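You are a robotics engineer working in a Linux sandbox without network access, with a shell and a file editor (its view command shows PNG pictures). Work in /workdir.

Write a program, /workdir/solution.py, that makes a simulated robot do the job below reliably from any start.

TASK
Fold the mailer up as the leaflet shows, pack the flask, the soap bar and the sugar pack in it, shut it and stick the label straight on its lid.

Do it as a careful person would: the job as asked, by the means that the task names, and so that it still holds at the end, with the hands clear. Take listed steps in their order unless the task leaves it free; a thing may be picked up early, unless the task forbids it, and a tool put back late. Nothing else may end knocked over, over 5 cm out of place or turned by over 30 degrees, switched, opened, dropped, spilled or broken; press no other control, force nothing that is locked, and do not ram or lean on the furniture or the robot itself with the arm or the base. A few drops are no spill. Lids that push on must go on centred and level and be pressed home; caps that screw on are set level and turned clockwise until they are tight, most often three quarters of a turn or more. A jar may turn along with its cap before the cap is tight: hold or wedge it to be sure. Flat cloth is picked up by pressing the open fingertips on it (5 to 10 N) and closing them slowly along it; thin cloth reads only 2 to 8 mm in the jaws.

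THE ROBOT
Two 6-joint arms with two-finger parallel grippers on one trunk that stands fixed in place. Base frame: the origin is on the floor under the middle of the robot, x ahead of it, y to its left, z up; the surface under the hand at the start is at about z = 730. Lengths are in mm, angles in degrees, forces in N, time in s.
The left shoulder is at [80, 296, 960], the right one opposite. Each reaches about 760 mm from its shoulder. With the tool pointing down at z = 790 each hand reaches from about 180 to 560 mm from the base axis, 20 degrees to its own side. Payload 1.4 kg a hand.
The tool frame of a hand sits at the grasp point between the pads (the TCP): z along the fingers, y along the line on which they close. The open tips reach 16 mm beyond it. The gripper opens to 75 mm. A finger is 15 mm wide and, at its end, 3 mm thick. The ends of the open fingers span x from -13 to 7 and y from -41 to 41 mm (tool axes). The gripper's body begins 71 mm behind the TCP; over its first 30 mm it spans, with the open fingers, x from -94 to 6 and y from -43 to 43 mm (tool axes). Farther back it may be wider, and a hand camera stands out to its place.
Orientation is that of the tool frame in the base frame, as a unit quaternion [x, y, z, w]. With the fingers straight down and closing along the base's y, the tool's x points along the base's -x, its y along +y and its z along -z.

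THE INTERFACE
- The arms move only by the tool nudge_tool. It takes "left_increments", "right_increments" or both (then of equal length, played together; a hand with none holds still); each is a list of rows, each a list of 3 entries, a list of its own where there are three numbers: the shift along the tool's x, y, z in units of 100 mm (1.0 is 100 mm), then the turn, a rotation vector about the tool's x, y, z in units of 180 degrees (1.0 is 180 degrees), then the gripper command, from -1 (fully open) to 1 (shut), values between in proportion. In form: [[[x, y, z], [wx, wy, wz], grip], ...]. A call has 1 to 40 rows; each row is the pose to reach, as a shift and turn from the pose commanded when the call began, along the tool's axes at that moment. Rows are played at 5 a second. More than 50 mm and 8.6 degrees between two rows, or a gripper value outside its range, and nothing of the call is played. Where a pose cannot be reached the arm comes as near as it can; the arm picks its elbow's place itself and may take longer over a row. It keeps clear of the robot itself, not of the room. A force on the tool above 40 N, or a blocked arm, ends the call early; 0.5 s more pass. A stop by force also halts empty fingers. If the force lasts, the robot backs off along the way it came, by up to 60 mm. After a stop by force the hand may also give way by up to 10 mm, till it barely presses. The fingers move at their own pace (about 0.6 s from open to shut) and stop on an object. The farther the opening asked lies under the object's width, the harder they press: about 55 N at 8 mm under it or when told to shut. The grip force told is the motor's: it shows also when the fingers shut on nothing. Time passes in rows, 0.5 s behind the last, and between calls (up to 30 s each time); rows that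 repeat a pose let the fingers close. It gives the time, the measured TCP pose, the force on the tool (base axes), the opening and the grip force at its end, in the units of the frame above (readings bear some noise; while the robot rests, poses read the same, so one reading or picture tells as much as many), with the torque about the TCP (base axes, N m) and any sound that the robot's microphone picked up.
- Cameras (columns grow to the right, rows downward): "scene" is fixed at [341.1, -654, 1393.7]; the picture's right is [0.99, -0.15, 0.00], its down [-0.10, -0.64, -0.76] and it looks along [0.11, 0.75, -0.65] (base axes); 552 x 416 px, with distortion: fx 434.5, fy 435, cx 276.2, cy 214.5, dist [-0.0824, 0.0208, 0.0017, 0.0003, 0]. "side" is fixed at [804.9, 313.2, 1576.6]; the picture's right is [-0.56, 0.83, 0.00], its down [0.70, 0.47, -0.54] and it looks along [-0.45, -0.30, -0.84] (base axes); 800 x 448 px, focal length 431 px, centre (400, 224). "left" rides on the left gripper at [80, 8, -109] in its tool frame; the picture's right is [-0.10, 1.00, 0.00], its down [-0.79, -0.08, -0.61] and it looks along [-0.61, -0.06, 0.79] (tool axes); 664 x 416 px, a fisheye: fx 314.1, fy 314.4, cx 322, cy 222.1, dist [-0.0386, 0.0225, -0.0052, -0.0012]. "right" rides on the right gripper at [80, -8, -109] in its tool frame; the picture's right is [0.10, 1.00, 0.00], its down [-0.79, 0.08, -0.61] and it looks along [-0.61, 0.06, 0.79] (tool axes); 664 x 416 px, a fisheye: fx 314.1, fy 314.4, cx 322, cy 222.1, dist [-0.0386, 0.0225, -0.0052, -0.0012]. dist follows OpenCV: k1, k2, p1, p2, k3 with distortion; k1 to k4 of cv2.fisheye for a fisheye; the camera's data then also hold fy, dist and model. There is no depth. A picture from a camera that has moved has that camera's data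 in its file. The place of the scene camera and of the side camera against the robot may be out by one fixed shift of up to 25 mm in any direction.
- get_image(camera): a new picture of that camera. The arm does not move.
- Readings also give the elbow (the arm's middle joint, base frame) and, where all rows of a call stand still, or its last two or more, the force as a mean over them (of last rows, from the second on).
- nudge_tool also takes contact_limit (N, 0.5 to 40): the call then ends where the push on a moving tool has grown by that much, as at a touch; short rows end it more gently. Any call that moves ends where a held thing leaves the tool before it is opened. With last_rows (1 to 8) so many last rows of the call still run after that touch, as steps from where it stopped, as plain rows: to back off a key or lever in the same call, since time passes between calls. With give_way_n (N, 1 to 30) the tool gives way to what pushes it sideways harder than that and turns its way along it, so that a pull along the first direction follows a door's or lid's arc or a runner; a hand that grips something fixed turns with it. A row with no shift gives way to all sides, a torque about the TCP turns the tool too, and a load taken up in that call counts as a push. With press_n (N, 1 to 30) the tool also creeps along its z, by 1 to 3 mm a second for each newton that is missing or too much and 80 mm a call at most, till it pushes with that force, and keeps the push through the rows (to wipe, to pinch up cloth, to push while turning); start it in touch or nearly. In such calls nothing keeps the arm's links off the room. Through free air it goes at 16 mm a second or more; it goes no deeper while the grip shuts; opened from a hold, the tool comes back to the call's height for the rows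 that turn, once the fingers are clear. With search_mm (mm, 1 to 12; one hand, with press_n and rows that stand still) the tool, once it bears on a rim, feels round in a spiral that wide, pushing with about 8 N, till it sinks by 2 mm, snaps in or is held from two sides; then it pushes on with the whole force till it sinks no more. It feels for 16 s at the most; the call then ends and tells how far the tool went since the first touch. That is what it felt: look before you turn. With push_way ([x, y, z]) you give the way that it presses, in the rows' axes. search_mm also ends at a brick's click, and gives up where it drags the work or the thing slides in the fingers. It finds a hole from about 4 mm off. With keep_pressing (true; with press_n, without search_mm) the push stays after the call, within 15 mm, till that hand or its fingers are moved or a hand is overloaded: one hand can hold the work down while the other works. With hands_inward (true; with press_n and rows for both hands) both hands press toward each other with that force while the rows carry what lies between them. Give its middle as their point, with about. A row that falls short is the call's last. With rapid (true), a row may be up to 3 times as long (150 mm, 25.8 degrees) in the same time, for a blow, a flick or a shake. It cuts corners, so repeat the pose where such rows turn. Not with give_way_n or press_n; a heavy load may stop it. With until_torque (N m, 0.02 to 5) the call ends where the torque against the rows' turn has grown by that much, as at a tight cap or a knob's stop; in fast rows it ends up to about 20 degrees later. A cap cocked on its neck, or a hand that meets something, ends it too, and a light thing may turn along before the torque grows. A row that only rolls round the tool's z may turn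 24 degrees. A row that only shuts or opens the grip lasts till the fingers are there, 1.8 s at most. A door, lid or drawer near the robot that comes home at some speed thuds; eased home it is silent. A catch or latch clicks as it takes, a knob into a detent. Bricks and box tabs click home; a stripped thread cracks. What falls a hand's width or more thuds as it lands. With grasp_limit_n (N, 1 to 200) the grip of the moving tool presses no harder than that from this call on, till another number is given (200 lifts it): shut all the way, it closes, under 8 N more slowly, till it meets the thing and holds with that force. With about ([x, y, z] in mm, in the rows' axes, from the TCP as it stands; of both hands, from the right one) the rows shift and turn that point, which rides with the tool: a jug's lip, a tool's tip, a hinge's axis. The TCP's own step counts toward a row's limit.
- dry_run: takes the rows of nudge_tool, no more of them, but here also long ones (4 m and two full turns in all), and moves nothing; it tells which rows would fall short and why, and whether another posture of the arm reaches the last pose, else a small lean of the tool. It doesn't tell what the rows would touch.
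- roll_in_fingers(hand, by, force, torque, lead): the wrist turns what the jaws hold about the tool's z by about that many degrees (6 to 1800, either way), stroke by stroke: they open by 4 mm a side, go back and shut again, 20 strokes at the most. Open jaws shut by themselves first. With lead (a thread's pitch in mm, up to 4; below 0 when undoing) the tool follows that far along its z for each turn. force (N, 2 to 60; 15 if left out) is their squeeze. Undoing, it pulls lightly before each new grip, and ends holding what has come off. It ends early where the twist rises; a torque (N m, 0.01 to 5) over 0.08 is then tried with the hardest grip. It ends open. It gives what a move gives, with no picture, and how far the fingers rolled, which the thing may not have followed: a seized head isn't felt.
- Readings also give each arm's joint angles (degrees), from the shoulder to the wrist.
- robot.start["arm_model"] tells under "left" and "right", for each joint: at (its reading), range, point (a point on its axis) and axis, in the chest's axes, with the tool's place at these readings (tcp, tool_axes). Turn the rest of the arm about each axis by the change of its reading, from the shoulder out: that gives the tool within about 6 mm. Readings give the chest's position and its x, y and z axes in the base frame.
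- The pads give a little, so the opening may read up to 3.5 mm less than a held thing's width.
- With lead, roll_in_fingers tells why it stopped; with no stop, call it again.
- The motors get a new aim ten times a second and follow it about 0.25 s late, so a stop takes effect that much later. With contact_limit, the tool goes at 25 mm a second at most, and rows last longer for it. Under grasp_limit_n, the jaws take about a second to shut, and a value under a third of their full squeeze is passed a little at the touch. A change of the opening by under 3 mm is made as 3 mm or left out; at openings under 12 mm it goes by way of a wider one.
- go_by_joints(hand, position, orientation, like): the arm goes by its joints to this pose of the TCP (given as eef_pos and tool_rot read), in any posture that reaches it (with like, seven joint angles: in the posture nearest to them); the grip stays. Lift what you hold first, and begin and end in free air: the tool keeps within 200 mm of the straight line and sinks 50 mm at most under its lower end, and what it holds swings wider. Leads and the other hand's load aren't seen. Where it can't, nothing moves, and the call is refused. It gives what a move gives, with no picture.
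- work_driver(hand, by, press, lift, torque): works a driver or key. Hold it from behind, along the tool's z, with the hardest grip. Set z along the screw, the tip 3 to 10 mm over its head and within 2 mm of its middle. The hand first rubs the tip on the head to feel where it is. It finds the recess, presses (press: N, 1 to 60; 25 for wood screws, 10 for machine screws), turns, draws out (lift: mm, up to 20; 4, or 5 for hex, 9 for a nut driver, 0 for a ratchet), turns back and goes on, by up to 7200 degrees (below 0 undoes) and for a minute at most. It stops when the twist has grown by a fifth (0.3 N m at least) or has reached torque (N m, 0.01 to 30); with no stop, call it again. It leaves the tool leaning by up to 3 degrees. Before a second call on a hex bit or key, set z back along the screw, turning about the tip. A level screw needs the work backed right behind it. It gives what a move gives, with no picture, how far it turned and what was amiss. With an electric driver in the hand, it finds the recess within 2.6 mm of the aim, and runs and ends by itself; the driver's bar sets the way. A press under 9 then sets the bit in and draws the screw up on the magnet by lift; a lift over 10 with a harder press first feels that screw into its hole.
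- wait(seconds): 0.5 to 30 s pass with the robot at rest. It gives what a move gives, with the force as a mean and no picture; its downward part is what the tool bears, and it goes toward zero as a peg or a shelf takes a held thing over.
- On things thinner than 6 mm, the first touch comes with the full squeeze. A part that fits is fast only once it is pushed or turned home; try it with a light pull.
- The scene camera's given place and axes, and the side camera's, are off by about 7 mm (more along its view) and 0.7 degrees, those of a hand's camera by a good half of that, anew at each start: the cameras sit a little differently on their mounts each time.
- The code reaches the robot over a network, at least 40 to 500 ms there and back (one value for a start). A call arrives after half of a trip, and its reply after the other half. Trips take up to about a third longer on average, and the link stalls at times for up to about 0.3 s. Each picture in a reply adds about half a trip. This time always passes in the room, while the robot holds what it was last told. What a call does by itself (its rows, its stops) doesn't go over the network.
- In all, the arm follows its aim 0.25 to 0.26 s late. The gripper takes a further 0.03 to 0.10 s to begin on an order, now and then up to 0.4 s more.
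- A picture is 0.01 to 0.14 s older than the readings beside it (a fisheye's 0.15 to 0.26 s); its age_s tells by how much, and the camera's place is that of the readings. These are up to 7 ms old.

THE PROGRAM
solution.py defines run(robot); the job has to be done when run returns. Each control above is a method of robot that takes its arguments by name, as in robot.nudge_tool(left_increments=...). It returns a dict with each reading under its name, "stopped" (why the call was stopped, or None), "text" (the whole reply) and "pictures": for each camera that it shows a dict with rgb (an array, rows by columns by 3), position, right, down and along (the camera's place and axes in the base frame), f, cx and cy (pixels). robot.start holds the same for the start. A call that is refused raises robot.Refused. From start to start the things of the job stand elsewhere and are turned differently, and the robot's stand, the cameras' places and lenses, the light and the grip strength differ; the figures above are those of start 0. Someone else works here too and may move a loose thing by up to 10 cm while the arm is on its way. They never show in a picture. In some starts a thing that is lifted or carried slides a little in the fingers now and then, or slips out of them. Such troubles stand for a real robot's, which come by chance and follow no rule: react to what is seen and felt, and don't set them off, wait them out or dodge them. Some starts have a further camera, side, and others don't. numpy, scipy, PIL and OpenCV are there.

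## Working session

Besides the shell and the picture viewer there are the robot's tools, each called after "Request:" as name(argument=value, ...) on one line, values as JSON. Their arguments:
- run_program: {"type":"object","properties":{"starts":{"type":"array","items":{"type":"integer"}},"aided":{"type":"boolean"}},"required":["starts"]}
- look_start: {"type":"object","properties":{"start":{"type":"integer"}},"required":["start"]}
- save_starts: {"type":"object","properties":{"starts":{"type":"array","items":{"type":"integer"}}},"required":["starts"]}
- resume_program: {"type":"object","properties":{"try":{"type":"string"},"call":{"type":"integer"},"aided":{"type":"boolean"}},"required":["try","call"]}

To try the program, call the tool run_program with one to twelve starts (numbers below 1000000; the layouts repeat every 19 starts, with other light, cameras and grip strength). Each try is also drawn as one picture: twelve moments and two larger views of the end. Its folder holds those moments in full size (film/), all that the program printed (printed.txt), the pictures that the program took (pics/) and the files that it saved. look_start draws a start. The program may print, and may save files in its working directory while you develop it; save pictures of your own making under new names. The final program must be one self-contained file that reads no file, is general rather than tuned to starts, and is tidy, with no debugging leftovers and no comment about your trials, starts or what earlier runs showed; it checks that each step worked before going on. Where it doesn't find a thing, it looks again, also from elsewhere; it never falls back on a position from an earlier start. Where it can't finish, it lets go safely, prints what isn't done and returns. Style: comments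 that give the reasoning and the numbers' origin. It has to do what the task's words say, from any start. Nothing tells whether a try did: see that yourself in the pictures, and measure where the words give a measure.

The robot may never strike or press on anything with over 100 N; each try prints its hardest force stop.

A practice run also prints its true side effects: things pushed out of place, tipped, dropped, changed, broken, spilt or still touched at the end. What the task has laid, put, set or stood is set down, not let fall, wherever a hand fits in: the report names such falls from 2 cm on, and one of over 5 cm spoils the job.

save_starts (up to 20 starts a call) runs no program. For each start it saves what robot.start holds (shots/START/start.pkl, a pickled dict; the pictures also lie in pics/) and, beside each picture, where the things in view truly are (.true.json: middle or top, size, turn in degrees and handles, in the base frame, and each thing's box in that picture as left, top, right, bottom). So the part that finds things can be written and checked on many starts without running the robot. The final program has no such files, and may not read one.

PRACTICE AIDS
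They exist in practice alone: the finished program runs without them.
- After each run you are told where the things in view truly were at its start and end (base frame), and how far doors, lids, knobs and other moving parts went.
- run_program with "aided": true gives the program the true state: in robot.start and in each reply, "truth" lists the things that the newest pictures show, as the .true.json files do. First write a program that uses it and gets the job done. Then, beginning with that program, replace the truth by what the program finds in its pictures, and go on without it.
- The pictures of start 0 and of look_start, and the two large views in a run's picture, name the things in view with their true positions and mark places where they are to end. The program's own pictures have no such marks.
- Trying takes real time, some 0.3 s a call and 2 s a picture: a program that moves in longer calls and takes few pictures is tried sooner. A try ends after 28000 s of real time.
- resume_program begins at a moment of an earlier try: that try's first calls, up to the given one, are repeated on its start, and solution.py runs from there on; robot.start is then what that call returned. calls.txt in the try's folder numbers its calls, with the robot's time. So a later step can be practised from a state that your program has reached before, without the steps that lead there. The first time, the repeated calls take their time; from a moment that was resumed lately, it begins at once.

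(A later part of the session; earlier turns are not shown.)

```bash
cd /workdir && cat src/dev.py; for s in 101 114; do echo == $s; python3 /tmp/sl.py 101_start$s | cut -c1-150 | awk '/DONE 10/{f=1} f' | head -24; done
```

```text
import pickle, json, time, base64, zlib, traceback
np.set_printoptions(precision=2, suppress=True, linewidth=200)
class Dev:
    """development wrapper: logs all calls"""
    def __init__(s, robot):
        Dev.it = s; s.r = robot; s.start = robot.start; s.Refused = robot.Refused; s.n = N0; s.txt = open('log.txt', 'w'); s.bot = None; s.strict = False; s.verbose = False
        s.log = [('start', {}, robot.start, {})]; s.truth = {}; s.note(robot.start)
    def note(s, r):
        s.fresh = []
        for t in r.get('truth') or []:
            s.truth[t['name']] = t; s.fresh.append(t['name'])
        for n in list(s.fresh):
            w = 'mailer ' + n.split()[-2] + ' wall' if n.endswith(' ear') else None
            if w and w not in s.fresh and np.hypot(*s.truth[n]['axis'][:2]) < 0.5:
                a = s.truth[n]['axis']; y = np.radians(s.truth['mailer']['yaw']); out = np.array([-np.sin(y), np.cos(y)]) * (1 if 'back' in n else -1)
                s.truth[w] = dict(now=float(np.degrees(np.arctan2(abs(a[2]), np.sign(a[2]) * out @ a[:2])))); s.fresh.append(w)
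    def say(s, *a):
        s.txt.write(' '.join(map(str, (f'[{s.n}]', *a))) + '\n'); s.txt.flush()
    def angles(s):
        m = s.truth.get('mailer', {})
        return f"M{m.get('centre')} {m.get('yaw')} t{m.get('tilt')} " + ' '.join(f"{''.join(w[0] for w in n.split()[1:])}={s.truth[n]['now']:.1f}" for n in sorted(s.fresh) if abs(s.truth[n].get('now', 0)) > 0.25)
    def __getattr__(s, name):
        f = getattr(s.r, name)
        def call(**kw):
            r = f(**kw); s.n += 1; s.note(r)
            ex = {}
            if s.bot: ex = {h: dict(told=a.told.copy(), goal=a.goal.copy(), q=a.q.copy(), way=a.way.copy()) for h, a in s.bot.arms.items()}; ex['x'] = s.bot.tracker.x.copy()
            s.log.append((name, kw, r, ex))
            odd = [l for l in r['text'].split('\n') if l and not l.startswith(('time', 'left_', 'right_', 'chest', 'taken', 'stops so far')) and 'joints allow' not in l]
            if odd or r['stopped']: s.say('ODD', [o[:70] for o in odd])
            if s.strict and name != 'dry_run' and ('out of reach' in r['text'] or r['stopped'] and 'contact_limit' not in kw): raise RuntimeError('stop')
            if r.get('time', 0) > globals().get('CAP', 1e9): raise RuntimeError('time cap')
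            return r
        return call
    def state(s):
        b = s.bot
        def plain(o):
            if type(o).__module__ == Bot.__module__ and not isinstance(o, (Dev, Picture)):
                return ('OBJ', type(o).__name__, {k: plain(v) for k, v in o.__dict__.items() if k not in ('robot', 'reply', 'bot') and not (isinstance(o, Tracker) and k == 'arms')})
            if isinstance(o, dict): return {k: plain(v) for k, v in o.items()}
            if isinstance(o, (Picture, Dev)): return None
            return o
        return pickle.dumps((s.n, plain(b)))
    def mark(s, name):
        open(f'mark_{name}.pkl', 'wb').write(s.state()); s.say('MARK', name)
    def restore(s):
        def build(o):
            if isinstance(o, tuple) and len(o) == 3 and isinstance(o[0], str) and o[0] == 'OBJ':
                x = object.__new__(globals()[o[1]]); x.__dict__.update({k: build(v) for k, v in o[2].items()}); return x
            if isinstance(o, dict): return {k: build(v) for k, v in o.items()}
            return o
        b = build(pickle.loads(zlib.decompress(base64.b64decode(STATE)))[1]); b.tracker.arms = b.arms; b.robot = s; s.bot = b; b.reply = s.start
        return b
    def save(s):
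        def small(r):
            if not r.get('pictures'): return r
            return {**r, 'pictures': {k: {**p, 'rgb': cv2.imencode('.jpg', np.uint8(p['rgb'])[..., ::-1], [cv2.IMWRITE_JPEG_QUALITY, 93, cv2.IMWRITE_JPEG_SAMPLING_FACTOR, cv2.IMWRITE_JPEG_SAMPLING_FACTOR_444])[1].tobytes()} for k, p in r['pictures'].items()}}
        L = [(n, kw, small(r), {k: v.astype(np.float64)[np.triu_indices(len(v))] if k == 'P' else v for k, v in ex.items()}) for n, kw, r, ex in s.log]
        for k in range(0, len(L), 300): pickle.dump(L[k:k + 300], open(f'log{k // 300}.pkl', 'wb'))

def run(robot):
    d = Dev(robot)
    try:
        experiment(d)
    except Exception:
        t = [l[:150] for l in traceback.format_exc().split("\n") if l.strip(" ~^")]; d.say("\n".join(t[3:5] + t[-3:]))
    finally:
        d.save()
        if d.bot: d.mark('end')
== 101
[429] DONE 10 crease_end 13s
[429] site 384 -75 -86 c0
[429] front wall left 65 34 1
[432] look l 229 WRONG li3/21 lt64/43 M[365, -91, 732] -77 t0 fw=82
[442] right back ear 0 90 0
[450] look s 284 ba~51 rbe~90 M[392, -81] -85 t0 fw=82
[450] left back ear 41 86 0
[461] look s 199 ba~88 lbe~86 WRONG lfe98/104 li3/21 lt64/42 M[385, -85, 736] -89 t2 fw=82
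[461] right back ear 30 0
[472] left side 20 -20 1
[474] look l 156 off[-15 6 -0] WRONG ro18/10 rfe99/89 li3/21 lt64/42 M[387, -84, 733] -88 t2 fw=83
[526] look l 113 off[-9 6 -1] lo~90 lt~80 li~99 lfe~90 WRONG rfe99/90 li99/90 lt80/66 M[384, -82, 732] -88 t0 fw=84
[526] left ridge 15 -30 0
[528] look l 60 WRONG rfe99/90 li99/84 lt80/65 M[384, -82, 732] -88 t0 fw=84
[539] look l 59 lo~90 lt~80 li~99 lfe~90 WRONG rfe99/90 li99/65 lt80/65 M[384, -82, 732] -88 t0 fw=84
[541] look l 53 WRONG rfe99/90 li99/66 lt80/61 M[384, -82, 732] -88 t0 fw=84
[552] look l 54 off[-13 10 -1] lo~90 lt~80 li~99 lfe~90 WRONG rfe99/90 li99/61 lt80/63 M[384, -82, 732] -88 t0 fw=84
[554] look l 55 WRONG rfe99/90 li99/63 lt80/60 M[384, -82, 732] -88 t0 fw=84
[565] left side 30 -5 1
[567] look l 94 off[-12 6 -0] WRONG rfe99/90 lo87/51 li99/63 lt80/45 M[385, -82, 732] -88 t0 fw=84
[582] ODD ['left hand out of reach, approached as far as the arm can: row 4 (row 4']
[583] ODD ['left hand out of reach, approached as far as the arm can: row 2 (row 2']
[584] ODD ['left hand out of reach, approached as far as the arm can: row 1 (row 1']
[585] ODD ['left hand out of reach, approached as far as the arm can: row 1 (row 1']
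== 114
[379] DONE 10 crease_end 3s
[379] site 370 -6 -93 c0
[379] front wall left 65 34 1
[382] look l 228 WRONG li7/41 lt64/32 M[359, -1, 732] -89 t0 fw=82
[391] look ls 654 WRONG ri14/20 li8/41 lt64/32 M[382, -2, 732] -92 t0 fw=82
[392] right back ear 5 90 0
[394] look r 195 WRONG ri13/21 li8/41 lt64/32 M[382, -2, 732] -92 t0 fw=82
[400] look s 358 ba~51 rbe~90 M[371, -4] -91 t0 fw=82
[400] left back ear 46 90 0
[411] look s 264 ba~88 lbe~90 M[374, -3] -92 t0 fw=81
[411] right back ear 25 -0
[413] look r 138 WRONG ri15/21 li8/41 lt64/32 M[374, -3] -92 t0 fw=81
[422] left side 30 -5 0
[424] look l 105 WRONG ro17/11 rt64/59 ri15/21 rfe98/93 li8/41 lt64/32 M[381, -6] -89 t0 fw=82
[440] ODD ['left hand out of reach, approached as far as the arm can: row 3 (row 3']
[441] ODD ['left hand out of reach, approached as far as the arm can: row 1 (row 1']
[476] look l 100 lo~90 lt~80 li~99 lfe~90 WRONG rt64/59 ri15/21 rfe98/90 lt80/47 M[379, -5] -89 t0 fw=82
[476] left ridge 15 -30 0
[480] look l 47 WRONG rt64/59 ri14/21 rfe98/90 li99/90 lt80/44 M[379, -5] -89 t0 fw=82
[491] look l 54 lo~90 lt~80 li~99 lfe~90 WRONG rt64/59 ri14/21 rfe98/90 li99/73 lt80/49 M[379, -5] -89 t0 fw=82
[493] look l 49 WRONG rt64/59 ri14/21 rfe98/90 li99/73 lt80/48 M[379, -5] -89 t0 fw=82
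[504] look l 44 lo~90 lt~80 li~99 lfe~90 WRONG rt64/59 ri14/21 rfe98/90 li99/67 lt80/58 M[379, -5] -89 t0 fw=82
[504] left ridge 8 150 0
[506] look l 121 WRONG ro16/11 rt64/59 ri15/21 rfe98/90 li99/68 lt80/57 M[379, -5] -89 t0 fw=82
```

```bash
cd /workdir && cat /tmp/bt.py; export OMP_NUM_THREADS=1; python3 /tmp/bt.py 101 2>&1 | cut -c1-250
```

```text
import sys,re; sys.path.insert(0,'/workdir/tools')
from fast import *
def f(run):
    R=Run(run); out=[]
    for n,l in lines(run,r'[lr]o~(25|53) [lr]t~(64|7)'):
        side='left' if ' lo~' in l else 'right'; s=f'{run:6s}{n:4d} {side[0]}'
        c=max(i for i in range(n-14,n-3) if R.S[i][3]=='nudge_tool' and R.hand(i)==side and R.width(i,side)>54)
        R.ref(c)
        for i in range(c,c+7):
            if R.S[i][3]!='nudge_tool' or R.hand(i)!=side: continue
            p=R.tip(i,side); s+=f" |{abs(p[0]):.0f},{p[2]:.0f} w{R.width(i,side):.0f}"+(f" f{R.S[i][2][side+'_grip_force']:.0f}" if i==c+1 else '')+' '+'/'.join(map(str,R.ang(i,side+' outer',side+' top',side+' inner')))
        out.append(s)
    return '\n'.join(out)
each(f,sys.argv[1] if len(sys.argv)==2 else sys.argv[1:])
101:47 406 l |151,34 w57 36/-2/42 |146,41 w3 f49 44/14/1 |168,1 w2 0/65/4 |166,3 w3 0/96/25 |139,55 w2 53/56/5 |158,37 w2 31/61/5
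101:47 461 r |151,34 w56 34/-2/42 |152,35 w4 f32 35/22/3 |165,2 w5 1/70/0 |164,4 w5 1/71/-1 |165,5 w14 1/48/37 |166,4 w14 0/48/38 |167,4 w3 0/75/16
101:96 347 l |153,33 w56 35/-2/40 |152,35 w3 f57 35/22/1 |165,0 w3 1/74/-7 |163,2 w2 0/115/1 |142,52 w2 48/64/2 |159,34 w2 26/68/2
101:96 391 r |150,35 w57 36/-2/38 |152,35 w6 f9 38/1/24 |165,1 w8 2/55/18 |165,3 w7 2/56/17 |165,6 w15 4/42/48 |165,3 w15 2/39/50 |171,3 w4 0/54/40
101:101 376 l |152,31 w56 35/-2/39 |148,39 w3 f21 43/9/5 |166,-2 w5 1/76/-5 |165,1 w5 1/82/-10 |163,5 w15 4/61/24 |166,3 w14 2/55/28 |169,0 w5 0/61/34
101:101 427 r |151,36 w56 38/-2/35 |149,37 w3 f51 39/19/1 |164,-1 w4 1/74/-5 |164,2 w3 0/105/12 |139,55 w2 53/57/4 |158,36 w2 32/61/4
101:102 349 l |151,35 w56 37/-2/39 |150,37 w3 f57 38/20/2 |165,0 w4 0/80/-8 |164,2 w2 0/116/1 |144,51 w2 47/65/2 |158,35 w2 28/66/2
101:102 389 r |150,34 w56 35/-2/43 |151,36 w3 f56 37/22/1 |165,-0 w4 1/78/-10 |164,3 w2 0/111/6 |138,56 w2 54/56/4 |159,35 w2 29/64/4
101:103 443 l |148,35 w56 36/-2/42 |146,40 w3 f51 44/12/1 |165,0 w5 1/84/-13 |164,1 w5 1/86/-15 |164,4 w14 3/62/25 |166,3 w15 1/61/27 |167,2 w3 0/84/8
101:103 498 r |150,35 w56 36/-2/39 |147,39 w3 f51 42/15/1 |164,1 w5 1/83/-14 |163,3 w5 1/84/-14 |161,6 w14 3/66/20 |164,3 w14 0/60/25 |166,4 w3 0/82/9
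101:107 354 l |149,34 w56 37/-2/38 |146,41 w3 f56 46/10/1 |168,1 w2 0/63/4 |165,3 w3 0/100/19 |141,54 w2 50/59/5 |159,35 w2 28/64/5
101:107 394 r |149,36 w56 37/-2/36 |148,39 w3 f25 42/12/4 |167,-0 w2 0/67/3 |165,2 w3 0/96/24 |141,54 w2 52/58/5 |158,36 w2 30/62/4
101:108 386 l |151,33 w56 36/-2/38 |147,41 w3 f35 43/13/2 |167,1 w2 0/64/5 |165,3 w3 0/92/28 |142,54 w2 50/59/5 |158,35 w2 28/64/5
101:108 437 r |152,32 w56 36/-2/42 |150,36 w4 f21 37/16/8 |166,0 w2 0/65/3 |164,3 w3 0/96/24 |140,53 w2 50/58/6 |158,34 w2 29/63/5
101:109 372 l |151,34 w56 37/-2/39 |149,39 w3 f52 40/17/1 |166,1 w4 1/79/-10 |165,2 w2 0/108/9 |142,54 w2 50/60/4 |159,36 w2 29/64/4
101:109 412 r |151,33 w56 35/-2/42 |151,36 w3 f33 36/21/3 |164,1 w4 1/72/-2 |163,3 w2 0/109/8 |140,54 w2 51/58/4 |159,36 w2 28/64/4
101:111 481 l |151,33 w56 35/-2/40 |146,40 w3 f57 42/13/2 |166,2 w2 0/66/3 |164,2 w3 0/97/23
101:111 527 r |150,35 w56 37/-2/38 |148,38 w3 f35 40/17/2 |165,-0 w5 1/72/-1 |164,1 w5 1/72/-1 |165,3 w14 1/46/38 |166,3 w14 1/46/38 |167,2 w5 0/52/42
101:112 370 l |151,34 w56 36/-2/39 |147,41 w3 f58 44/12/1 |168,2 w2 0/66/2 |165,4 w3 0/96/24 |140,56 w2 52/57/5 |159,36 w2 29/64/5
101:112 410 r |150,36 w56 39/-2/38 |150,36 w3 f58 37/23/1 |166,-0 w4 0/74/-5 |164,2 w2 0/114/2 |143,52 w2 48/63/3 |160,34 w2 27/66/3
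101:114 337 l |150,36 w56 37/-2/39 |152,36 w6 f9 37/2/24 |166,2 w7 2/52/21 |165,3 w7 2/52/21 |165,5 w14 2/34/54 |167,3 w14 0/34/56 |170,3 w6 0/37/59
101:114 377 r |151,33 w55 36/-2/39 |149,37 w3 f55 38/20/0 |167,0 w2 0/64/4 |165,2 w3 0/99/19 |141,54 w2 50/59/5 |159,35 w2 28/64/5
```

```bash
cd /workdir && export OMP_NUM_THREADS=1; cat tools/fast.py; cat > /tmp/bt2.py <<'E'
import sys,re; sys.path.insert(0,'/workdir/tools')
from fast import *
def f(run):
    R=Run(run); out=[]
    for n,l in lines(run,r'[lr]o~(25|53) [lr]t~(64|7)'):
        side='left' if ' lo~' in l else 'right'; s=f'{run:7s}{n:4d} {side[0]}'
        c=max(i for i in range(n-14,n-3) if R.S[i][3]=='nudge_tool' and R.hand(i)==side and R.width(i,side)>54)
        R.ref(c); odd=False
        for i in range(c,n+1):
            if R.S[i][3]!='nudge_tool' or R.hand(i)!=side: continue
            odd|=13<R.width(i,side)<16
            p=R.tip(i,side); s+=f" |{abs(p[0]):.0f},{p[2]:.0f} w{R.width(i,side):.0f}"+(f" f{R.S[i][2][side+'_grip_force']:.0f}" if R.width(i,side)<10 else '')+' '+'/'.join(map(str,R.ang(i,side+' outer',side+' top',side+' inner')))
        if odd: out.append(s)
    return '\n'.join(out)
each(f,sys.argv[1] if len(sys.argv)==2 else sys.argv[1:])
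E
for r in 101 099 098; do python3 /tmp/bt2.py $r 2>&1 | grep . | cut -c1-330; done
```

```text
"""logs without decoding pictures; per-call records"""
import sys,re; sys.path.insert(0,'/workdir/tools')
import lib
from lib import *
from multiprocessing import Pool
@functools.lru_cache(2)
def rawlog(run): return sum([pickle.load(open(f,'rb')) for f in sorted(glob.glob(folder(run)+'/log?.pkl'))],[])
lib.log=rawlog
def runs(n): return sorted([f"{n}:{d.split('start')[-1]}" for d in glob.glob(f'/workdir/runs/{int(n):03d}_start*')],key=lambda r:int(r.split(':')[1]))
def lines(run,pat): return [(int(re.match(r'\[(\d+)',l)[1]),l.strip()) for l in open(folder(run)+'/log.txt') if re.match(r'\[\d',l) and re.search(pat,l)]
class Run:
    def __init__(s,run): s.name=run; s.S=states(run); s.TT=truths(run); s.b=up(bot_from(run,'end')); s.n0=min(s.S)
    def ref(s,n):
        set_state(s.b,s.S[n][1]); s.G=s.b.tracker.M@inv(tpose(s.TT[n-s.n0]['mailer']))
    def hand(s,n): return 'left' if 'left_increments' in s.S[n][4] else 'right' if 'right_increments' in s.S[n][4] else None
    def pose(s,n,h):
        ang,ex,r,nm,kw=s.S[n]; a=s.b.arms[h]; set_state(s.b,ex); return inv(s.G@tpose(s.TT[n-s.n0]['mailer']))@a.true_pose(np.array(r[h+'_joint angles'])[a.USED],0)
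    def tip(s,n,h,p=TIP): return apply(s.pose(n,h),p)
    def ang(s,n,*k): return [round(s.S[n][0].get(x,0)) for x in k]
    def width(s,n,h): return s.S[n][2][h+'_grip_width']
def each(f,n):
    with Pool(2) as p:
        for r in p.imap(f,runs(n) if not isinstance(n,list) else n):
            if r: print(r,flush=True)
101:47  461 r |151,34 w56 34/-2/42 |152,35 w4 f32 35/22/3 |165,2 w5 f38 1/70/0 |164,4 w5 f39 1/71/-1 |165,5 w14 1/48/37 |166,4 w14 0/48/38 |167,4 w3 f50 0/75/16 |164,3 w2 f50 0/104/14 |143,52 w2 f50 48/62/5 |160,34 w2 f50 25/66/4 |158,33 w44 21/62/20 |149,111 w44 21/62/20
101:96  391 r |150,35 w57 36/-2/38 |152,35 w6 f9 38/1/24 |165,1 w8 f18 2/55/18 |165,3 w7 f16 2/56/17 |165,6 w15 4/42/48 |165,3 w15 2/39/50 |171,3 w4 f56 0/54/40 |166,4 w3 f58 0/88/33 |142,55 w2 f57 50/51/13 |160,36 w2 f57 29/56/12 |157,35 w44 21/53/31 |150,115 w44 21/53/31
101:101 376 l |152,31 w56 35/-2/39 |148,39 w3 f21 43/9/5 |166,-2 w5 f51 1/76/-5 |165,1 w5 f51 1/82/-10 |163,5 w15 4/61/24 |166,3 w14 2/55/28 |169,0 w5 f7 0/61/34 |168,2 w5 f8 0/78/41 |142,55 w2 f51 51/54/10 |160,35 w2 f51 28/61/9 |157,32 w44 22/43/21 |151,114 w44 22/43/21
101:103 443 l |148,35 w56 36/-2/42 |146,40 w3 f51 44/12/1 |165,0 w5 f51 1/84/-13 |164,1 w5 f51 1/86/-15 |164,4 w14 3/62/25 |166,3 w15 1/61/27 |167,2 w3 f51 0/84/8 |166,2 w3 f51 0/98/22 |141,54 w2 f51 52/58/4 |159,35 w2 f51 29/63/4 |157,35 w44 21/58/14 |149,115 w44 21/58/14
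101:103 498 r |150,35 w56 36/-2/39 |147,39 w3 f51 42/15/1 |164,1 w5 f51 1/83/-14 |163,3 w5 f51 1/84/-14 |161,6 w14 3/66/20 |164,3 w14 0/60/25 |166,4 w3 f51 0/82/9 |163,4 w3 f51 0/101/18 |141,54 w2 f51 49/61/4 |159,35 w2 f50 27/65/4 |156,34 w44 21/60/9 |147,115 w44 21/60/9
101:111 527 r |150,35 w56 37/-2/38 |148,38 w3 f35 40/17/2 |165,-0 w5 f43 1/72/-1 |164,1 w5 f42 1/72/-1 |165,3 w14 1/46/38 |166,3 w14 1/46/38 |167,2 w5 f11 0/52/42 |165,3 w5 f9 0/76/46 |139,55 w2 f56 52/50/12 |158,37 w2 f57 29/56/11 |156,36 w44 21/44/23 |148,116 w44 21/44/23
101:114 337 l |150,36 w56 37/-2/39 |152,36 w6 f9 37/2/24 |166,2 w7 f16 2/52/21 |165,3 w7 f15 2/52/21 |165,5 w14 2/34/54 |167,3 w14 0/34/56 |170,3 w6 f10 0/37/59 |166,4 w6 f9 0/56/66 |142,57 w2 f55 50/36/29 |162,36 w2 f55 27/41/29 |158,35 w44 21/32/41 |148,116 w44 21/32/41
099:101 364 l |152,32 w56 35/-2/41 |154,34 w6 f11 36/2/23 |165,0 w8 f19 2/59/14 |165,3 w7 f18 2/61/12 |163,8 w16 7/51/42 |167,2 w14 0/40/48 |169,3 w3 f51 0/57/37 |166,4 w3 f51 0/89/31 |142,54 w2 f51 49/54/12 |161,33 w2 f51 25/62/11 |158,32 w44 21/54/30 |149,112 w44 21/54/30
099:110 441 l |149,34 w56 37/-2/41 |148,39 w3 f59 42/18/0 |164,1 w5 f59 1/84/-16 |165,4 w4 f59 3/85/-20 |164,3 w15 0/58/30 |165,3 w15 0/58/30 |167,3 w2 f59 0/81/10 |165,4 w3 f59 0/102/17 |140,54 w2 f59 51/59/4 |159,34 w2 f58 28/66/3 |156,34 w44 21/61/10 |147,116 w44 21/61/10
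099:110 496 r |151,33 w56 37/-2/38 |146,40 w3 f59 44/13/0 |164,3 w5 f59 2/86/-18 |163,6 w5 f60 4/85/-19 |164,4 w14 1/62/23 |165,3 w14 1/62/23 |167,3 w2 f59 0/83/8 |165,3 w2 f58 0/104/14 |143,53 w2 f59 49/62/4 |160,34 w2 f59 27/66/3 |155,34 w44 21/62/8 |149,115 w44 21/62/8
098:54  371 l |151,33 w56 35/-2/40 |145,43 w3 f57 47/8/2 |165,4 w6 f57 5/80/-12 |164,5 w6 f57 4/83/-14 |166,5 w14 3/57/28 |167,4 w14 2/58/28 |169,2 w2 f58 0/83/8 |167,3 w3 f57 0/98/22 |143,54 w2 f58 51/59/4 |161,35 w2 f57 28/65/4 |159,35 w44 21/59/10 |151,116 w44 21/59/10
098:54  415 r |151,34 w56 37/-2/40 |147,39 w3 f23 42/14/4 |165,1 w5 f57 1/84/-16 |164,2 w5 f56 1/85/-17 |166,5 w14 2/57/26 |167,3 w14 0/57/28 |167,2 w2 f57 0/82/8 |164,3 w2 f57 0/103/14 |139,55 w2 f57 52/58/4 |159,35 w2 f57 28/65/3 |156,34 w44 21/61/10 |148,115 w44 21/61/10
098:71  365 l |152,32 w56 36/-2/40 |147,39 w3 f53 43/16/0 |164,1 w6 f52 1/84/-14 |164,2 w6 f52 1/84/-14 |163,6 w14 3/69/17 |164,3 w14 1/68/21 |168,3 w3 f52 0/82/10 |165,3 w3 f52 0/102/16 |141,54 w2 f52 50/60/4 |159,35 w2 f52 28/65/4 |156,34 w44 21/61/11 |147,115 w44 21/61/11
098:71  409 r |150,32 w56 35/-2/44 |147,38 w3 f52 42/15/0 |164,1 w6 f52 2/84/-15 |164,1 w6 f52 1/85/-16 |162,5 w15 3/65/22 |164,2 w15 0/62/26 |167,3 w3 f52 0/81/10 |165,3 w3 f52 0/103/15 |141,53 w2 f52 51/59/4 |159,34 w2 f52 27/65/4 |156,33 w44 20/61/10 |148,116 w44 20/61/10
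098:82  355 l |150,34 w56 36/-2/39 |146,40 w3 f51 43/13/2 |166,-1 w5 f51 1/76/-4 |164,2 w5 f51 1/81/-9 |163,6 w15 5/61/23 |166,2 w15 0/55/30 |168,1 w3 f51 0/81/11 |166,3 w3 f51 0/95/25 |141,54 w2 f52 51/58/5 |159,33 w2 f51 27/65/4 |158,33 w44 21/57/16 |149,114 w44 21/57/16
```

```bash
cd /workdir && cat src/bot.py
```

```text
# ---------------------------------------------------------------- moving

UP = np.array([0, 0, 1.0])
PRESS = -12.5 * UP      # N; with the card's friction of 0.35 it holds the blank against the creases' 3 N
LEVERS = (8, 8, 7, 5, 4, 2.5)       # about how far the hand moves (mm) for a degree of each joint


class Stopped(Failure):
    """The robot ended a move early."""


def other(hand):
    return HANDS[hand == 'left']


def near(A, B, length, angle):
    return bool(np.all(np.less(gap(A, B), (length, angle))))


def span(a, b):
    """About how far the hand moves between two sets of joint angles."""
    return np.abs((b - a) * LEVERS).max()


def route(arm, start, end, free):
    """Stops in joint space with free legs between them: straight, or over the top, or else
    where two trees of random steps meet that grow from both ends."""
    def moved(q, shift, turn=(0, 0, 0)):
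        return arm.solve(pose(shift) @ arm.true_pose(q, 0) @ twist([0, 0, 0, *turn]))

    over = [[moved(q, by * UP) for q in ends] for by in (40, 90, 150) for ends in ([start], [end], [start, end])]
    for ways in [[]] + over:
        stops = [start, *ways, end]
        if all(arm.leeway(q) > 0 for q in ways) and all(map(free, stops, stops[1:])):
            return stops
    chance, trees = np.random.default_rng(0), ([[start]], [[end]])
    for k in range(1200):
        mine, theirs = trees[k % 2], trees[1 - k % 2]
        path = mine[chance.integers(len(mine))]
        q = moved(path[-1], chance.normal(25 * UP, 50), chance.normal(0, 12, 3))
        if arm.leeway(q) > 0 and free(path[-1], q, k / 200):        # the longer the search, the less room will do
            mine.append(path + [q])
            rest = min(theirs, key=lambda one: span(one[-1], q))
            if free(q, rest[-1], k / 200):
                return (mine[-1] + rest[::-1])[::-1 if k % 2 else 1]
    raise Failure(f'the {arm.hand} hand finds no free way')


class Bot:
    """Moves the hands along true poses, making up for the arms' errors, softness and friction."""
    to_beat = -np.inf       # while options are compared, a rating under this need not be worked out in full

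    def __init__(self, robot):
        self.robot = robot
        self.arms = {hand: Arm(robot.start, hand) for hand in HANDS}
        self.tracker = Tracker(self.arms)
        self.things = {}            # name: Block
        self.gains = {}             # each camera's white balance
        self.clicks = 0             # heard so far; each of the four tabs clicks home
        self.read(robot.start)

    def read(self, reply):
        self.reply = reply
        self.clicks += str(reply.get('heard')).count('click')
        for arm in self.arms.values():
            arm.take_reading(reply)

    def check(self, condition, trouble):
        if not condition:
            raise Failure(trouble)

    def anchor(self, hand):
        """Rows count from the robot's last command, which is not known at the start or after a stop.
        A move by the joints, to where the hand already is, sets it."""
        arm = self.arms[hand]
        arm.goal, T = arm.q, arm.read_pose(arm.q)
        with contextlib.suppress(self.robot.Refused):       # too close to the robot's body; it is made up for later
            self.robot.go_by_joints(hand=hand, position=T[:3, 3].tolist(), like=np.insert(arm.goal, 2, 0).tolist(),
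                                    orientation=Rotation.from_matrix(T[:3, :3]).as_quat().tolist())
            arm.told, arm.push, arm.adrift = arm.goal, np.zeros(6), False
        self.read(self.robot.wait(seconds=0.5))

    def picture(self, name, data=None):
        picture = Picture(name, data or self.robot.get_image(camera=name)['pictures'][name])
        if name in HANDS:
            picture.q, picture.way = self.arms[name].q, self.arms[name].way
        picture.T = self.tracker.camera(picture)[0]
        picture.colour = picture.rgb * self.gains.get(name, np.float32(1))
        picture.covered = np.zeros(picture.rgb.shape[:2], np.uint8)
        for arm in self.arms.values():
            draw_arm(picture.covered, picture, arm)
        return picture

    def glance(self, *names, moved=0, changed=None, spread=8, otherwise=None):
        """Take pictures and bring the mailer's state up to date. Returns how many edge points fit.
        Changed gives the angles at which creases should now stand, otherwise those at which a failure would leave them."""
        pictures = [self.picture(name) for name in names]
        self.tracker.loosen(moved, changed or {}, spread)
        return self.tracker.update(pictures, changed or (), otherwise)

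    def look(self, *names, moved=2, **creases):
        """As glance; where the mailer is not as expected, all cameras search for it."""
        self.check(self.glance(*names, moved=moved, **creases) or self.glance('scene', *HANDS, moved=20, **creases),
                   'the mailer cannot be made out')

    def send(self, hand, table, **options):
        """Play rows of commanded joint angles and opening, split where they pass the robot's 50 mm and 8.6 degrees."""
        arm = self.arms[hand]
        table = np.vstack([[*arm.told, arm.opening], table])
        poses = [arm.read_pose(row[:6]) for row in table]
        parts = [int(np.divide(gap(A, B), (45, 7.5)).max()) + 1 for A, B in zip(poses, poses[1:])]
        at = np.concatenate([i + np.arange(1, n + 1) / n for i, n in enumerate(parts)])
        table = np.array([np.interp([0, *at], np.arange(len(table)), column) for column in table.T]).T
        poses = [arm.read_pose(row[:6]) for row in table[:41]]
        steps = [untwist(inv(poses[0]) @ T) for T in poses]
        rows = [[(step[:3] / 100).tolist(), (step[3:] / 180).tolist(), 1 - row[6] / 37.5] for step, row in zip(steps, table)][1:]
        self.read(self.robot.nudge_tool(**{hand + '_increments': rows}, **options))
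        stopped = self.reply['stopped'] or ''
        short = re.search(r'out of reach.*?row (\d+).*?short by ([\d.]+) mm', self.reply['text'])
        number = re.search(r'row (\d+)', stopped) or short
        done = int(number[1]) if number else len(rows)
        arm.told, arm.opening = table[done, :6], float(table[done, 6])
        if stopped:
            idle = self.arms[other(hand)]
            kept = [*idle.told, idle.opening]
            for one in (arm, idle):
                one.told, one.adrift = one.q, True      # the robot now holds the poses that it has got to
            # Card that slides along the pads also counts as a thing that has left the tool.
            if len(arm.load) or 'left the tool' not in stopped:
                arm.goal, arm.push, idle.push = arm.q, np.zeros(6), np.zeros(6)
                raise Stopped(f'the {hand} hand was {stopped.split(";")[0]}')
            if idle.push.any():
                self.send(idle.hand, [kept])
            done -= 1
        elif short:
            # The robot has kept its command off its own body. That may cut a corner or weaken a push; more is a failure.
            share = min(float(short[2]) / (gap(*poses[done - 1:done + 1])[0] + 0.1), 1)
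            arm.told, arm.adrift = arm.told + share * (table[done - 1, :6] - arm.told), True
            # The rest of this row, and its repeats, would fall short as well.
            done = np.searchsorted(at, np.ceil(at[done - 1])) + 1
            if not (arm.push.any() or near(arm.read_pose(arm.told), arm.read_pose(table[done, :6]), 35, 20)):
                arm.goal = arm.q
                raise Stopped(f'the {hand} hand would meet the robot itself')
            while done + 1 < len(table) and np.allclose(table[done], table[done + 1]):
                done += 1
        if done + 1 < len(table):
            self.send(hand, table[done + 1:], **options)

    def follow(self, hand, joints, openings, push=None, point=TIP, hold=2, **options):
        """Run through these joint angles, each command ahead by the joint's friction lag. The joints are
        springs, so a push (N, at this point of the tool) is made by commanding them further still."""
        arm = self.arms[hand]
        commands, reached = [], arm.q
        for k, q in enumerate(joints):
            way = np.clip((q - reached) / 0.15, -1, 1)
            reached = np.where(np.abs(way) == 1, q, reached)
            share = min((k + 1) / min(len(joints), 4), 1)
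            wanted = np.zeros(6) if push is None else arm.give(q, np.asarray(push, float), point)
            command = q + way * np.where(way > 0, arm.lag[1], arm.lag[0]) + (1 - share) * arm.push + share * wanted
            commands.append(np.clip(command, arm.range[:, 0] + 0.5, arm.range[:, 1] - 0.5))
        arm.goal, arm.push = joints[-1], wanted
        table = np.c_[commands, np.clip(openings, 0, 75)]
        self.send(hand, np.vstack([table] + [table[-1:]] * hold), **options)

    def here(self, hand):
        return self.arms[hand].true_pose(self.arms[hand].goal, 0)

    def go(self, hand, *path, opening=None, speed=20, **options):
        """Lead the hand through these poses in straight lines; speed is in mm per row (5 rows a second).
        The opening is one value, set at once, or a list with a value for each pose."""
        arm = self.arms[hand]
        path = [self.here(hand), *path]
        opening = arm.opening if opening is None else opening
        stops = [opening] * len(path) if np.isscalar(opening) else [arm.opening, *opening]
        joints, openings = [], []
        for A, B, a, b in zip(path, path[1:], stops, stops[1:]):
            length, angle = gap(A, B)
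            count = int(max(length / speed, abs(b - a) / speed, angle / min(5, speed / 2))) + 1
            if len(path) == 2 and (arm.push.any() or options.get('push') is not None):
                count = max(count, 4)
            for t in np.arange(1, count + 1) / count:
                joints.append(arm.solve(between(A, B, t)))
                openings.append(a + t * (b - a))
        worst = min(joints, key=arm.leeway)
        if arm.leeway(worst) < -2:
            raise Failure(f'the {hand} hand cannot reach that far (joints {worst.round()})')
        self.follow(hand, joints, openings, **options)

    def creep(self, hand, T, back):
        """Come to a pose in two equal legs from `back` away; the first shows how far each joint trails here."""
        arm = self.arms[hand]
        self.go(hand, pose(back) @ T, hold=0)
        before = arm.goal
        self.go(hand, pose(np.divide(back, 2)) @ T, speed=6)
        for j in np.flatnonzero(np.abs(arm.goal - before) > 0.4):
            forward = arm.goal[j] > before[j]
            arm.lag[int(forward), j] = np.clip((arm.told[j] - arm.q[j]) * (1 if forward else -1), 0.2, 2)
        self.go(hand, T, speed=6)

    # ------------------------------------------------------------ keeping clear

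    def posture(self, hand, T=None, opening=None, tip=None):
        """An arm's balls, as commanded and as they truly are: now, or with its hand at T and, if a tip
        is given, pressing down with it."""
        arm = self.arms[hand]
        if T is None:
            return balls(arm, arm.told, arm.opening), placed(arm, arm.goal, arm.opening)[1]
        q = arm.solve(T, 1)
        read, true = placed(arm, q, opening, T)
        return read if tip is None else balls(arm, q + arm.give(q, PRESS, tip), opening), true

    def spare(self, body, beside=None, card=None, touching=False, but=()):
        """The room (mm) that an arm has beyond what it needs: from the robot itself, the table, the things
        on it, the other arm (beside) and the card (a k-d tree). Touching lets the fingers off the last and the table."""
        read, true = body
        free = true[2 * len(ROUGH_FINGER):] if touching else true
        hand = read[:, 3] <= 30
        room = [(one[:, ::2] - STAND).max(1) - one[:, 3] - guard for one, guard in ((read, GUARDS[0]), (true[hand], 5))]
        room += [distance(read[hand], read[-UPPER_ARM:]) - GUARDS[2], free[:, 2] - free[:, 3] - TABLE - 8]
        room += [thing.distance(true[:, :3]) - true[:, 3] - 8 for name, thing in self.things.items() if name not in but]
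        if beside is not None:
            room += [distance(read, beside[0]) - GUARDS[1], distance(true, beside[1]) - 15]
        if card is not None:
            room.append(card.query(free[:, :3], distance_upper_bound=120)[0] - free[:, 3] - (4 if touching else 12))
        return min(np.min(r) for r in room)

    def card(self, angles=None, M=None):
        return cKDTree(card_points(self.tracker.M if M is None else M, {**self.tracker.angles, **(angles or {})}))

    def clearance(self, M):
        """How far the card would be from feeder and leaflet, with the mailer at this pose."""
        points = card_points(M, self.tracker.angles)
        return min([np.inf] + [thing.distance(points).min() for name, thing in self.things.items() if name not in ITEMS])

    def rate(self, hand, keys, beside=None, cards=None, but=()):
        """How well a hand fits these poses and openings: 1 with room to spare, below 0 not at all."""
        arm = self.arms[hand]
        worst = min(1, *[(arm.leeway(arm.solve(key[0], 0)) - 1.5) / 10 for key in keys])
        for key, card in zip(keys, cards or [None] * len(keys)):
            if worst > self.to_beat:
                worst = min(worst, self.spare(self.posture(hand, *key), beside, card, True, but) / 15)
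        return worst

    def best(self, options, rating):
        """The first option that rates well, or else the best one; and its rating."""
        outer, best, highest = self.to_beat, options[0], -np.inf
        for option in options:
            self.to_beat = highest
            score = rating(*option)
            if score > highest:
                best, highest = option, score
            if highest > 0.7:
                break
        self.to_beat = outer
        return best, highest

    def choose(self, options, rating, what, least=-0.3):
        option, score = self.best(options, rating)
        self.check(score > least, f'no hand can get at {what}')
        return option

    def travel(self, hand, T, opening=None, speed=30):
        """Go to T through free air, by the joints, round whatever is in the way."""
        arm = self.arms[hand]
        if arm.adrift:
            self.anchor(hand)
        opening = arm.opening if opening is None else opening
        start, end = arm.goal, arm.solve(T)
        if arm.leeway(end) < -2:
            raise Failure(f'the {hand} hand cannot reach that far (joints {end.round()})')
        beside, card, wide = self.posture(other(hand)), self.card(), max(opening, arm.opening)

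        def spare(q):
            return self.spare(placed(arm, q, wide), beside, card)

        def steps(a, b, size):
            return np.linspace(a, b, int(span(a, b) / size) + 2)[1:]

        def free(a, b, less=0):
            # Where the hand starts or ends close to something, the way must lead straight off it.
            return all(spare(q) > min(0, *[room + 0.2 * span(q, at) for at, room in ends]) - 2 - less for q in steps(a, b, 15))

        ends = [(q, spare(q)) for q in (start, end)]
        stops = route(arm, start, end, free)
        joints = np.vstack([steps(a, b, speed) for a, b in zip(stops, stops[1:])])
        self.follow(hand, list(joints), [opening] * len(joints))

    def approach(self, hand, place, opening=None):
        """Travel to the pose that place() gives and have a look; once more if the mailer has moved meanwhile."""
        for _ in range(3):
            T = place()
            self.travel(hand, T, opening)
            self.look(hand)
            if gap(T, place())[0] < 15:
                return
        raise Failure('the mailer does not keep still')

    def park(self, hand):
        T = pose([310, 380 if hand == 'left' else -380, 970], DOWN)
        if gap(T, self.arms[hand].true_pose())[0] > 30:
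            self.travel(hand, T)

    # ------------------------------------------------------------ getting one's bearings

    # Poses of the left hand (the right one's mirror them) from which it looks at the blank: x, y from the blank,
    # height, and bearing, pitch and lean. They work each joint through the range in which it is used later.
    VIEWS = ((330, 60, 210, 180, 0, 0), (450, 220, 150, 90, 25, 0), (330, 130, 140, 180, 10, 40), (340, 60, 130, 100, 25, 30),
             (400, 40, 130, 220, -10, 0), (330, 90, 130, 180, 20, -20), (420, 200, 140, 80, 0, -20))

    def find_mailer(self):
        """Find the blank, and measure each arm's errors on it."""
        for hand in HANDS:
            self.park(hand)
        score, M = max((find_blank(self.picture(name)) for name in ('scene', *HANDS)), key=lambda found: found[0])
        if score < 0.3:
            raise Failure('the flat mailer is not to be seen')
        self.tracker.put(M)
        self.first_look('scene')
        for hand, s in zip(HANDS, (1, -1)):
            good = 0
            for x, y, z, bearing, pitch, lean in self.VIEWS:
                T = pose([x, s * (y + np.clip(s * self.tracker.M[1, 3], 0, 120)), TABLE + z], upright(s * bearing, pitch, s * lean))
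                if self.rate(hand, [(T, 75)]) > 0:
                    self.travel(hand, T, 75)
                    good += bool(self.glance(hand) if good > 2 else self.first_look(hand))
            if good < 3:
                raise Failure(f'the {hand} camera does not make out the mailer')
            self.park(hand)

    def first_look(self, name):
        """A look from a camera whose place is so uncertain that the blank has to be searched for."""
        picture = self.picture(name)
        score, M = find_blank(picture)
        off = gap(M, self.tracker.M) if score else (np.inf, 0)
        if off[0] < 120 and off[1] < 15:
            picture.T = self.tracker.M @ inv(M) @ picture.T
            self.gains[name] = white_balance(picture, card_points(self.tracker.M, {}))
            picture.colour = picture.rgb * self.gains[name]
        return self.tracker.observe(picture)
```

```bash
cd /workdir && cat tools/ovl.py; grep -n "^def " tools/lib.py; sed -n 1,60p exp/common.py | cut -c1-220
```

```text
"""overlay of the tracker's state (after the look) on the pictures of these calls"""
import sys; sys.path.insert(0,'/workdir/tools')
from lib import *
run=sys.argv[1]; want=[int(x) for x in sys.argv[2:]]; ims=[]; S=states(run)
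for n,b,p,ex,T in looks(run):
    if n in want:
        k=n+1
        while k in S and S[k][3]=='get_image' and k<n+2: k+=1
        tr=b.tracker; tr.adopt(S[min(k,max(S))][1]['x'].copy(),tr.P); p.T=tr.camera(p)[0]
        print(n,p.name,{k:(round(tr.angles[k]),round(v)) for k,v in ex['true'].items() if abs(tr.angles[k]-v)>3})
        ims.append(small(cv2.resize(overlay(p,tr,not os.environ.get('RAW')),(664,416)),float(os.environ.get('K',0.8))))
save(sheet(ims,2))
5:def _load(*names):
10:def log(run):
18:def save(im,name='a'): cv2.imwrite(f'/workdir/v/{name}.png',np.ascontiguousarray(im[...,::-1] if im.ndim==3 else im))
19:def sheet(ims,n):
24:def bot_from(run,mark):
31:def set_state(b,ex):
35:def up(b):
39:def why(b,hand,T,opening=0,beside=None,card=None,tip=None):
46:def nearest(b,hand,T,opening,angles=None,n=3):
53:def states(run):
68:def force(b,hand,told,q,point=TIP):
71:def stiffness(b,hand,q,point=TIP):
73:def truths(run):
80:def gains_of(run):
87:def looks(run,need='P'):
98:def overlay(p,tr,mask=True):
105:def small(im,k=0.62): return cv2.resize(im,None,fx=k,fy=k,interpolation=cv2.INTER_AREA)
106:def layout(n):
111:def tpose(t): return pose([*t['centre'][:2],TABLE],rot('z',t['yaw']))

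TRUE = {'mailer front wall': 'front', 'mailer back wall': 'back', 'mailer lid': 'lid', 'mailer tuck flap': 'tuck'}
for _s in HANDS: TRUE.update({f'mailer {_s} {a}': f'{_s} {c}' for a, c in (('inner wall', 'inner'), ('outer wall', 'outer'), ('wall top', 'top'), ('front ear', 'front ear'), ('back ear', 'back ear'), ('lid wing', 'wing')
MOCK = globals().get('MOCK', False)
def now(d): return {TRUE[k]: v['now'] for k, v in d.truth.items() if k in TRUE}
def where(b, h, point=TIP): return apply(inv(b.tracker.M) @ b.arms[h].true_pose(), point).round(1)
def tips(b, h): w = b.arms[h].width / 2; return f"{where(b, h, [0, -w, 16])}{where(b, h, [0, w, 16])} f{b.arms[h].squeeze}"
def aided_look(b, *names, moved=0, changed=None, spread=8, otherwise=None):
    d = b.robot; tr = b.tracker; ps = [b.picture(name) for name in names]
    tr.loosen(moved, changed or {}, spread)
    for k in range(len(names)): d.log[-1 - k][3].update(P=tr.P.astype(np.float64), x0=tr.x.copy(), changed=changed, moved=moved, spread=spread, otherwise=otherwise, true=now(d), fresh=list(d.fresh), names=names)
    if not MOCK and d.helped:
        for k, v in now(d).items(): tr.expect(tr.block['mailer'][6 + CREASES.index(k)], v, 0.3)
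    n = [tr.update(ps, changed or (), otherwise)]
    wrong = ' '.join(f"{short(k)}{tr.angles[k]:.0f}/{v:.0f}" for k, v in now(d).items() if abs(tr.angles[k] - v) > 5)
    m = d.truth.get('mailer'); off = np.r_[tr.M[:2, 3] - m['centre'][:2], wrap(yaw(tr.M) - m['yaw'])] if m else np.zeros(3)
    jump = np.abs(off - getattr(d, 'off', 0)).max() > 3 if 'off' in d.__dict__ else True
    if not MOCK and (changed or d.verbose or not all(n) or jump or wrong != d.__dict__.get('wrong')):
        d.say('look', ''.join(x[0] for x in names), *n, f'off{off.round()}' if jump else '', *[f'{short(k)}~{v:.0f}' for k, v in list((changed or {}).items())[:4]], f'WRONG {wrong}' if wrong and wrong != d.__dict__.get('
    if not MOCK and d.rescue:
        seen = {t['name'] for l in d.log[-len(names):] for t in l[2].get('truth') or []} | set(d.fresh)
        for k in seen & set(TRUE):
            v = d.truth[k]['now']
            if abs(tr.angles[TRUE[k]] - v) > 14: d.say('RESCUE', short(TRUE[k])); tr.expect(tr.block['mailer'][6 + CREASES.index(TRUE[k])], v, 2)
    d.wrong = wrong
    if jump: d.off = off
    return sum(n)
def short(k): return ''.join(w[0] for w in k.split()) if ' ' in k else k[:2]
def aid(helped=False):
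    Dev.helped = helped; Dev.rescue = globals().get('RESCUE', False)
    find0 = find
    def found(picture, looks, T, reach, ground=WOOD):
        s, T = find0(picture, looks, T, reach, ground); d = Dev.it
        n = [k for k, v in LOOKS.items() if v[-1] == looks[-1]][0]; t = d.truth.get(n)
        if t and not MOCK: d.say('find', n[:4], f'{s:.2f}', np.r_[T[:2, 3] - t['centre'][:2] - d.off[:2], wrap(yaw(T) - t['yaw'])].round())
        return s, T
    globals()['find'] = found
    Bot.glance = aided_look
    choose, go = Folder.choose, Bot.go
    def chosen(b, options, rating, what, *a):
        o = choose(b, options, rating, what, *a); s = f"{what[4:]} {' '.join(str(x) if np.isscalar(x) else str(np.round(x[:2, -1] if np.ndim(x) == 2 else x, 1)) for x in o)}"
        if what != 'a view' and s != b.robot.__dict__.get('chosen'): b.robot.say(s, round(rating(*o), 1))
        b.robot.chosen = s; return o
    site0 = Job.best_site
    def sited(b, *a):
        S = site0(b, *a); r = Rehearsal(b, np.inf); getattr(r, a[0])(S, *a[1:]); b.robot.say('site', *S[:2, 3].round().astype(int), round(yaw(S)), f'c{r.want:.1f}'); return S
    Job.best_site = sited
    def went(b, h, *a, **k):
        go(b, h, *a, **k); d = b.robot
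        if d.verbose: d.say(h[0], tips(b, h), d.angles())
    Folder.choose, Bot.go = chosen, went
def whole(d, last=99, first=None):
    """the job from its start or from a saved state on"""
    aid(); b = d.bot = d.restore() if STATE else Job(d)
    globals()['print'] = d.say
    for k in range(getattr(b, 'stage', 0) if first is None else first, min(len(STAGES), last + 1)):
        t = time.process_time(); b.stage = k
        if not b.attempt(*STAGES[k]): d.say('GIVEN UP', k); break
        b.stage = k + 1; open(f'mark_{k}.pkl', 'wb').write(d.state())
        d.say('DONE', k, STAGES[k][1], f'{time.process_time() - t:.0f}s', *([f"{n[:4]}{np.r_[x.T[:2, 3] - (d.truth[n]['centre'][:2] + d.off[:2] if n in d.truth and n in LOOKS else 0), yaw(x.T) - (d.truth[n]['yaw'] if n i
```

```bash
cd /workdir && sed -n 20,36p tools/lib.py | cut -c1-250; sed -n 78,112p tools/lib.py | cut -c1-250; grep -H -A0 "look s .*ba~" runs/09[689]_start*/log.txt runs/101_start*/log.txt | sed 's/runs.//; s/_start/:/; s/.log.txt//; s/WRONG.*M/M/' | awk '{print $1,$4,$5,$6,$7,$8,$9}' | grep off | cut -c1-80
```

```text
    h=max(i.shape[0] for i in ims); w=max(i.shape[1] for i in ims)
    ims=[np.pad(i,((0,h-i.shape[0]),(0,w-i.shape[1]),(0,0))) for i in ims]
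    ims+=[ims[0]*0]*(-len(ims)%n)
    return np.vstack([np.hstack(ims[i:i+n]) for i in range(0,len(ims),n)])
def bot_from(run,mark):
    def build(o):
        if isinstance(o,tuple) and len(o)==3 and isinstance(o[0],str) and o[0]=='OBJ':
            x=object.__new__(globals()[o[1]]); x.__dict__.update({k:build(v) for k,v in o[2].items()}); return x
        if isinstance(o,dict): return {k:build(v) for k,v in o.items()}
        return o
    b=build(pickle.load(open(folder(run)+f'/mark_{mark}.pkl','rb'))[1]); b.tracker.arms=b.arms; return b
def set_state(b,ex):
    b.tracker.x=ex['x'].copy()
    for h in HANDS:
        a=b.arms[h]; a.q=ex[h]['q']; a.way=ex[h]['way']; a.errors=ex['x'][b.tracker.block[h]]
def up(b):
    b.__class__=globals().get('Packer',Folder); b.things=getattr(b,'things',{})
    return out
_G={}
def gains_of(run):
    n=folder(run).split('start')[-1]
    if n not in _G:
        st=pickle.load(open(f'/workdir/shots/{n}/start.pkl','rb')); _G[n]={}
        m=[t for t in json.load(open(glob.glob(f'/workdir/shots/{n}/pics/*scene.true.json')[0]))['things'] if t['name']=='mailer'][0]
        for c in ('scene','left','right'): _G[n][c]=white_balance(Picture(c,st['pictures'][c]),card_points(pose([*m['centre'][:2],TABLE],rot('z',m['yaw'])),{}))
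    return _G[n]
def looks(run,need='P'):
    """(call, bot set to that moment, picture, extras, truth) for each picture of a run"""
    L=log(run); b=up(bot_from(run,'end')); b.gains=getattr(b,'gains',None) or gains_of(run); TT=truths(run); w={}
    n0=int(open(folder(run)+'/solution.py').read().split('\nN0 = ')[-1].split('\n')[0])
    for i,(nm,kw,r,ex) in enumerate(L):
        for h in HANDS: w[h]=r.get(h+'_grip_width',w.get(h))
        if nm=='get_image' and need in ex:
            set_state(b,ex)
            for h in HANDS: b.arms[h].width=w[h]
            if 'P' in ex: b.tracker.P=ex['P'].copy(); b.tracker.x=ex['x0'].copy()
            yield n0+i,b,b.picture(kw['camera'],r['pictures'][kw['camera']]),ex,TT[i]
def overlay(p,tr,mask=True):
    im=np.clip(p.colour,0,255).astype(np.uint8).copy()
    if mask:
        im[is_card(cv2.blur(p.colour,(3,3))),0]=230; im[p.covered>0,2]=160
    poses=panel_poses(tr.M,tr.angles)
    for n in PANELS: cv2.polylines(im,[np.int32(p.project(apply(poses[n],RIMS[n]))[0]*8)],True,(0,255,0),1,cv2.LINE_AA,3)
    return np.ascontiguousarray(im[::-1,::-1]) if p.name in HANDS else im
def small(im,k=0.62): return cv2.resize(im,None,fx=k,fy=k,interpolation=cv2.INTER_AREA)
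def layout(n):
    T={}
    for f in glob.glob(f'/workdir/shots/{n}/pics/*.true.json'):
        for t in json.load(open(f))['things']: T[t['name']]=t
    return T
def tpose(t): return pose([*t['centre'][:2],TABLE],rot('z',t['yaw']))
096:24:[460] 233 off[3. 9. 0.] ba~88 lbe~86
098:38:[443] 169 off[-6. -4. -0.] ba~51 rbe~90
098:71:[443] 245 off[ 8. -6. 1.] ba~88
099:101:[449] 203 off[-12. 3. -0.] ba~88 lbe~90
099:110:[530] 281 off[ 6. -5. -1.] ba~88
099:113:[580] 228 off[-6. 9. 1.] ba~88 lbe~86
101:102:[412] 111 off[ 2. 2. -0.] ba~51
101:103:[509] 148 off[-22. 1. -5.] ba~51 rbe~90
101:103:[559] 140 off[-24. 4. -5.] ba~51 rbe~90
101:103:[625] 0 off[ 6. 35. 0.] ba~51
101:103:[639] 262 off[-25. 5. -6.] ba~88 lbe~86
101:103:[743] 101 off[-28. 2. -5.] ba~51 rbe~90
101:103:[780] 52 off[-23. 10. -5.] ba~51 rbe~90
101:103:[831] 123 off[-26. -0. -6.] ba~51 rbe~90
101:109:[446] 229 off[6. 1. 1.] ba~88 lbe~90
101:111:[550] 203 off[-3. 3. 0.] ba~51 rbe~90
101:112:[444] 227 off[ 0. -5. -1.] ba~88
101:114:[1167] 105 off[-16. 20. 0.] ba~88 lbe~86
101:96:[413] 249 off[-2. -3. -0.] ba~88 lbe~90
```

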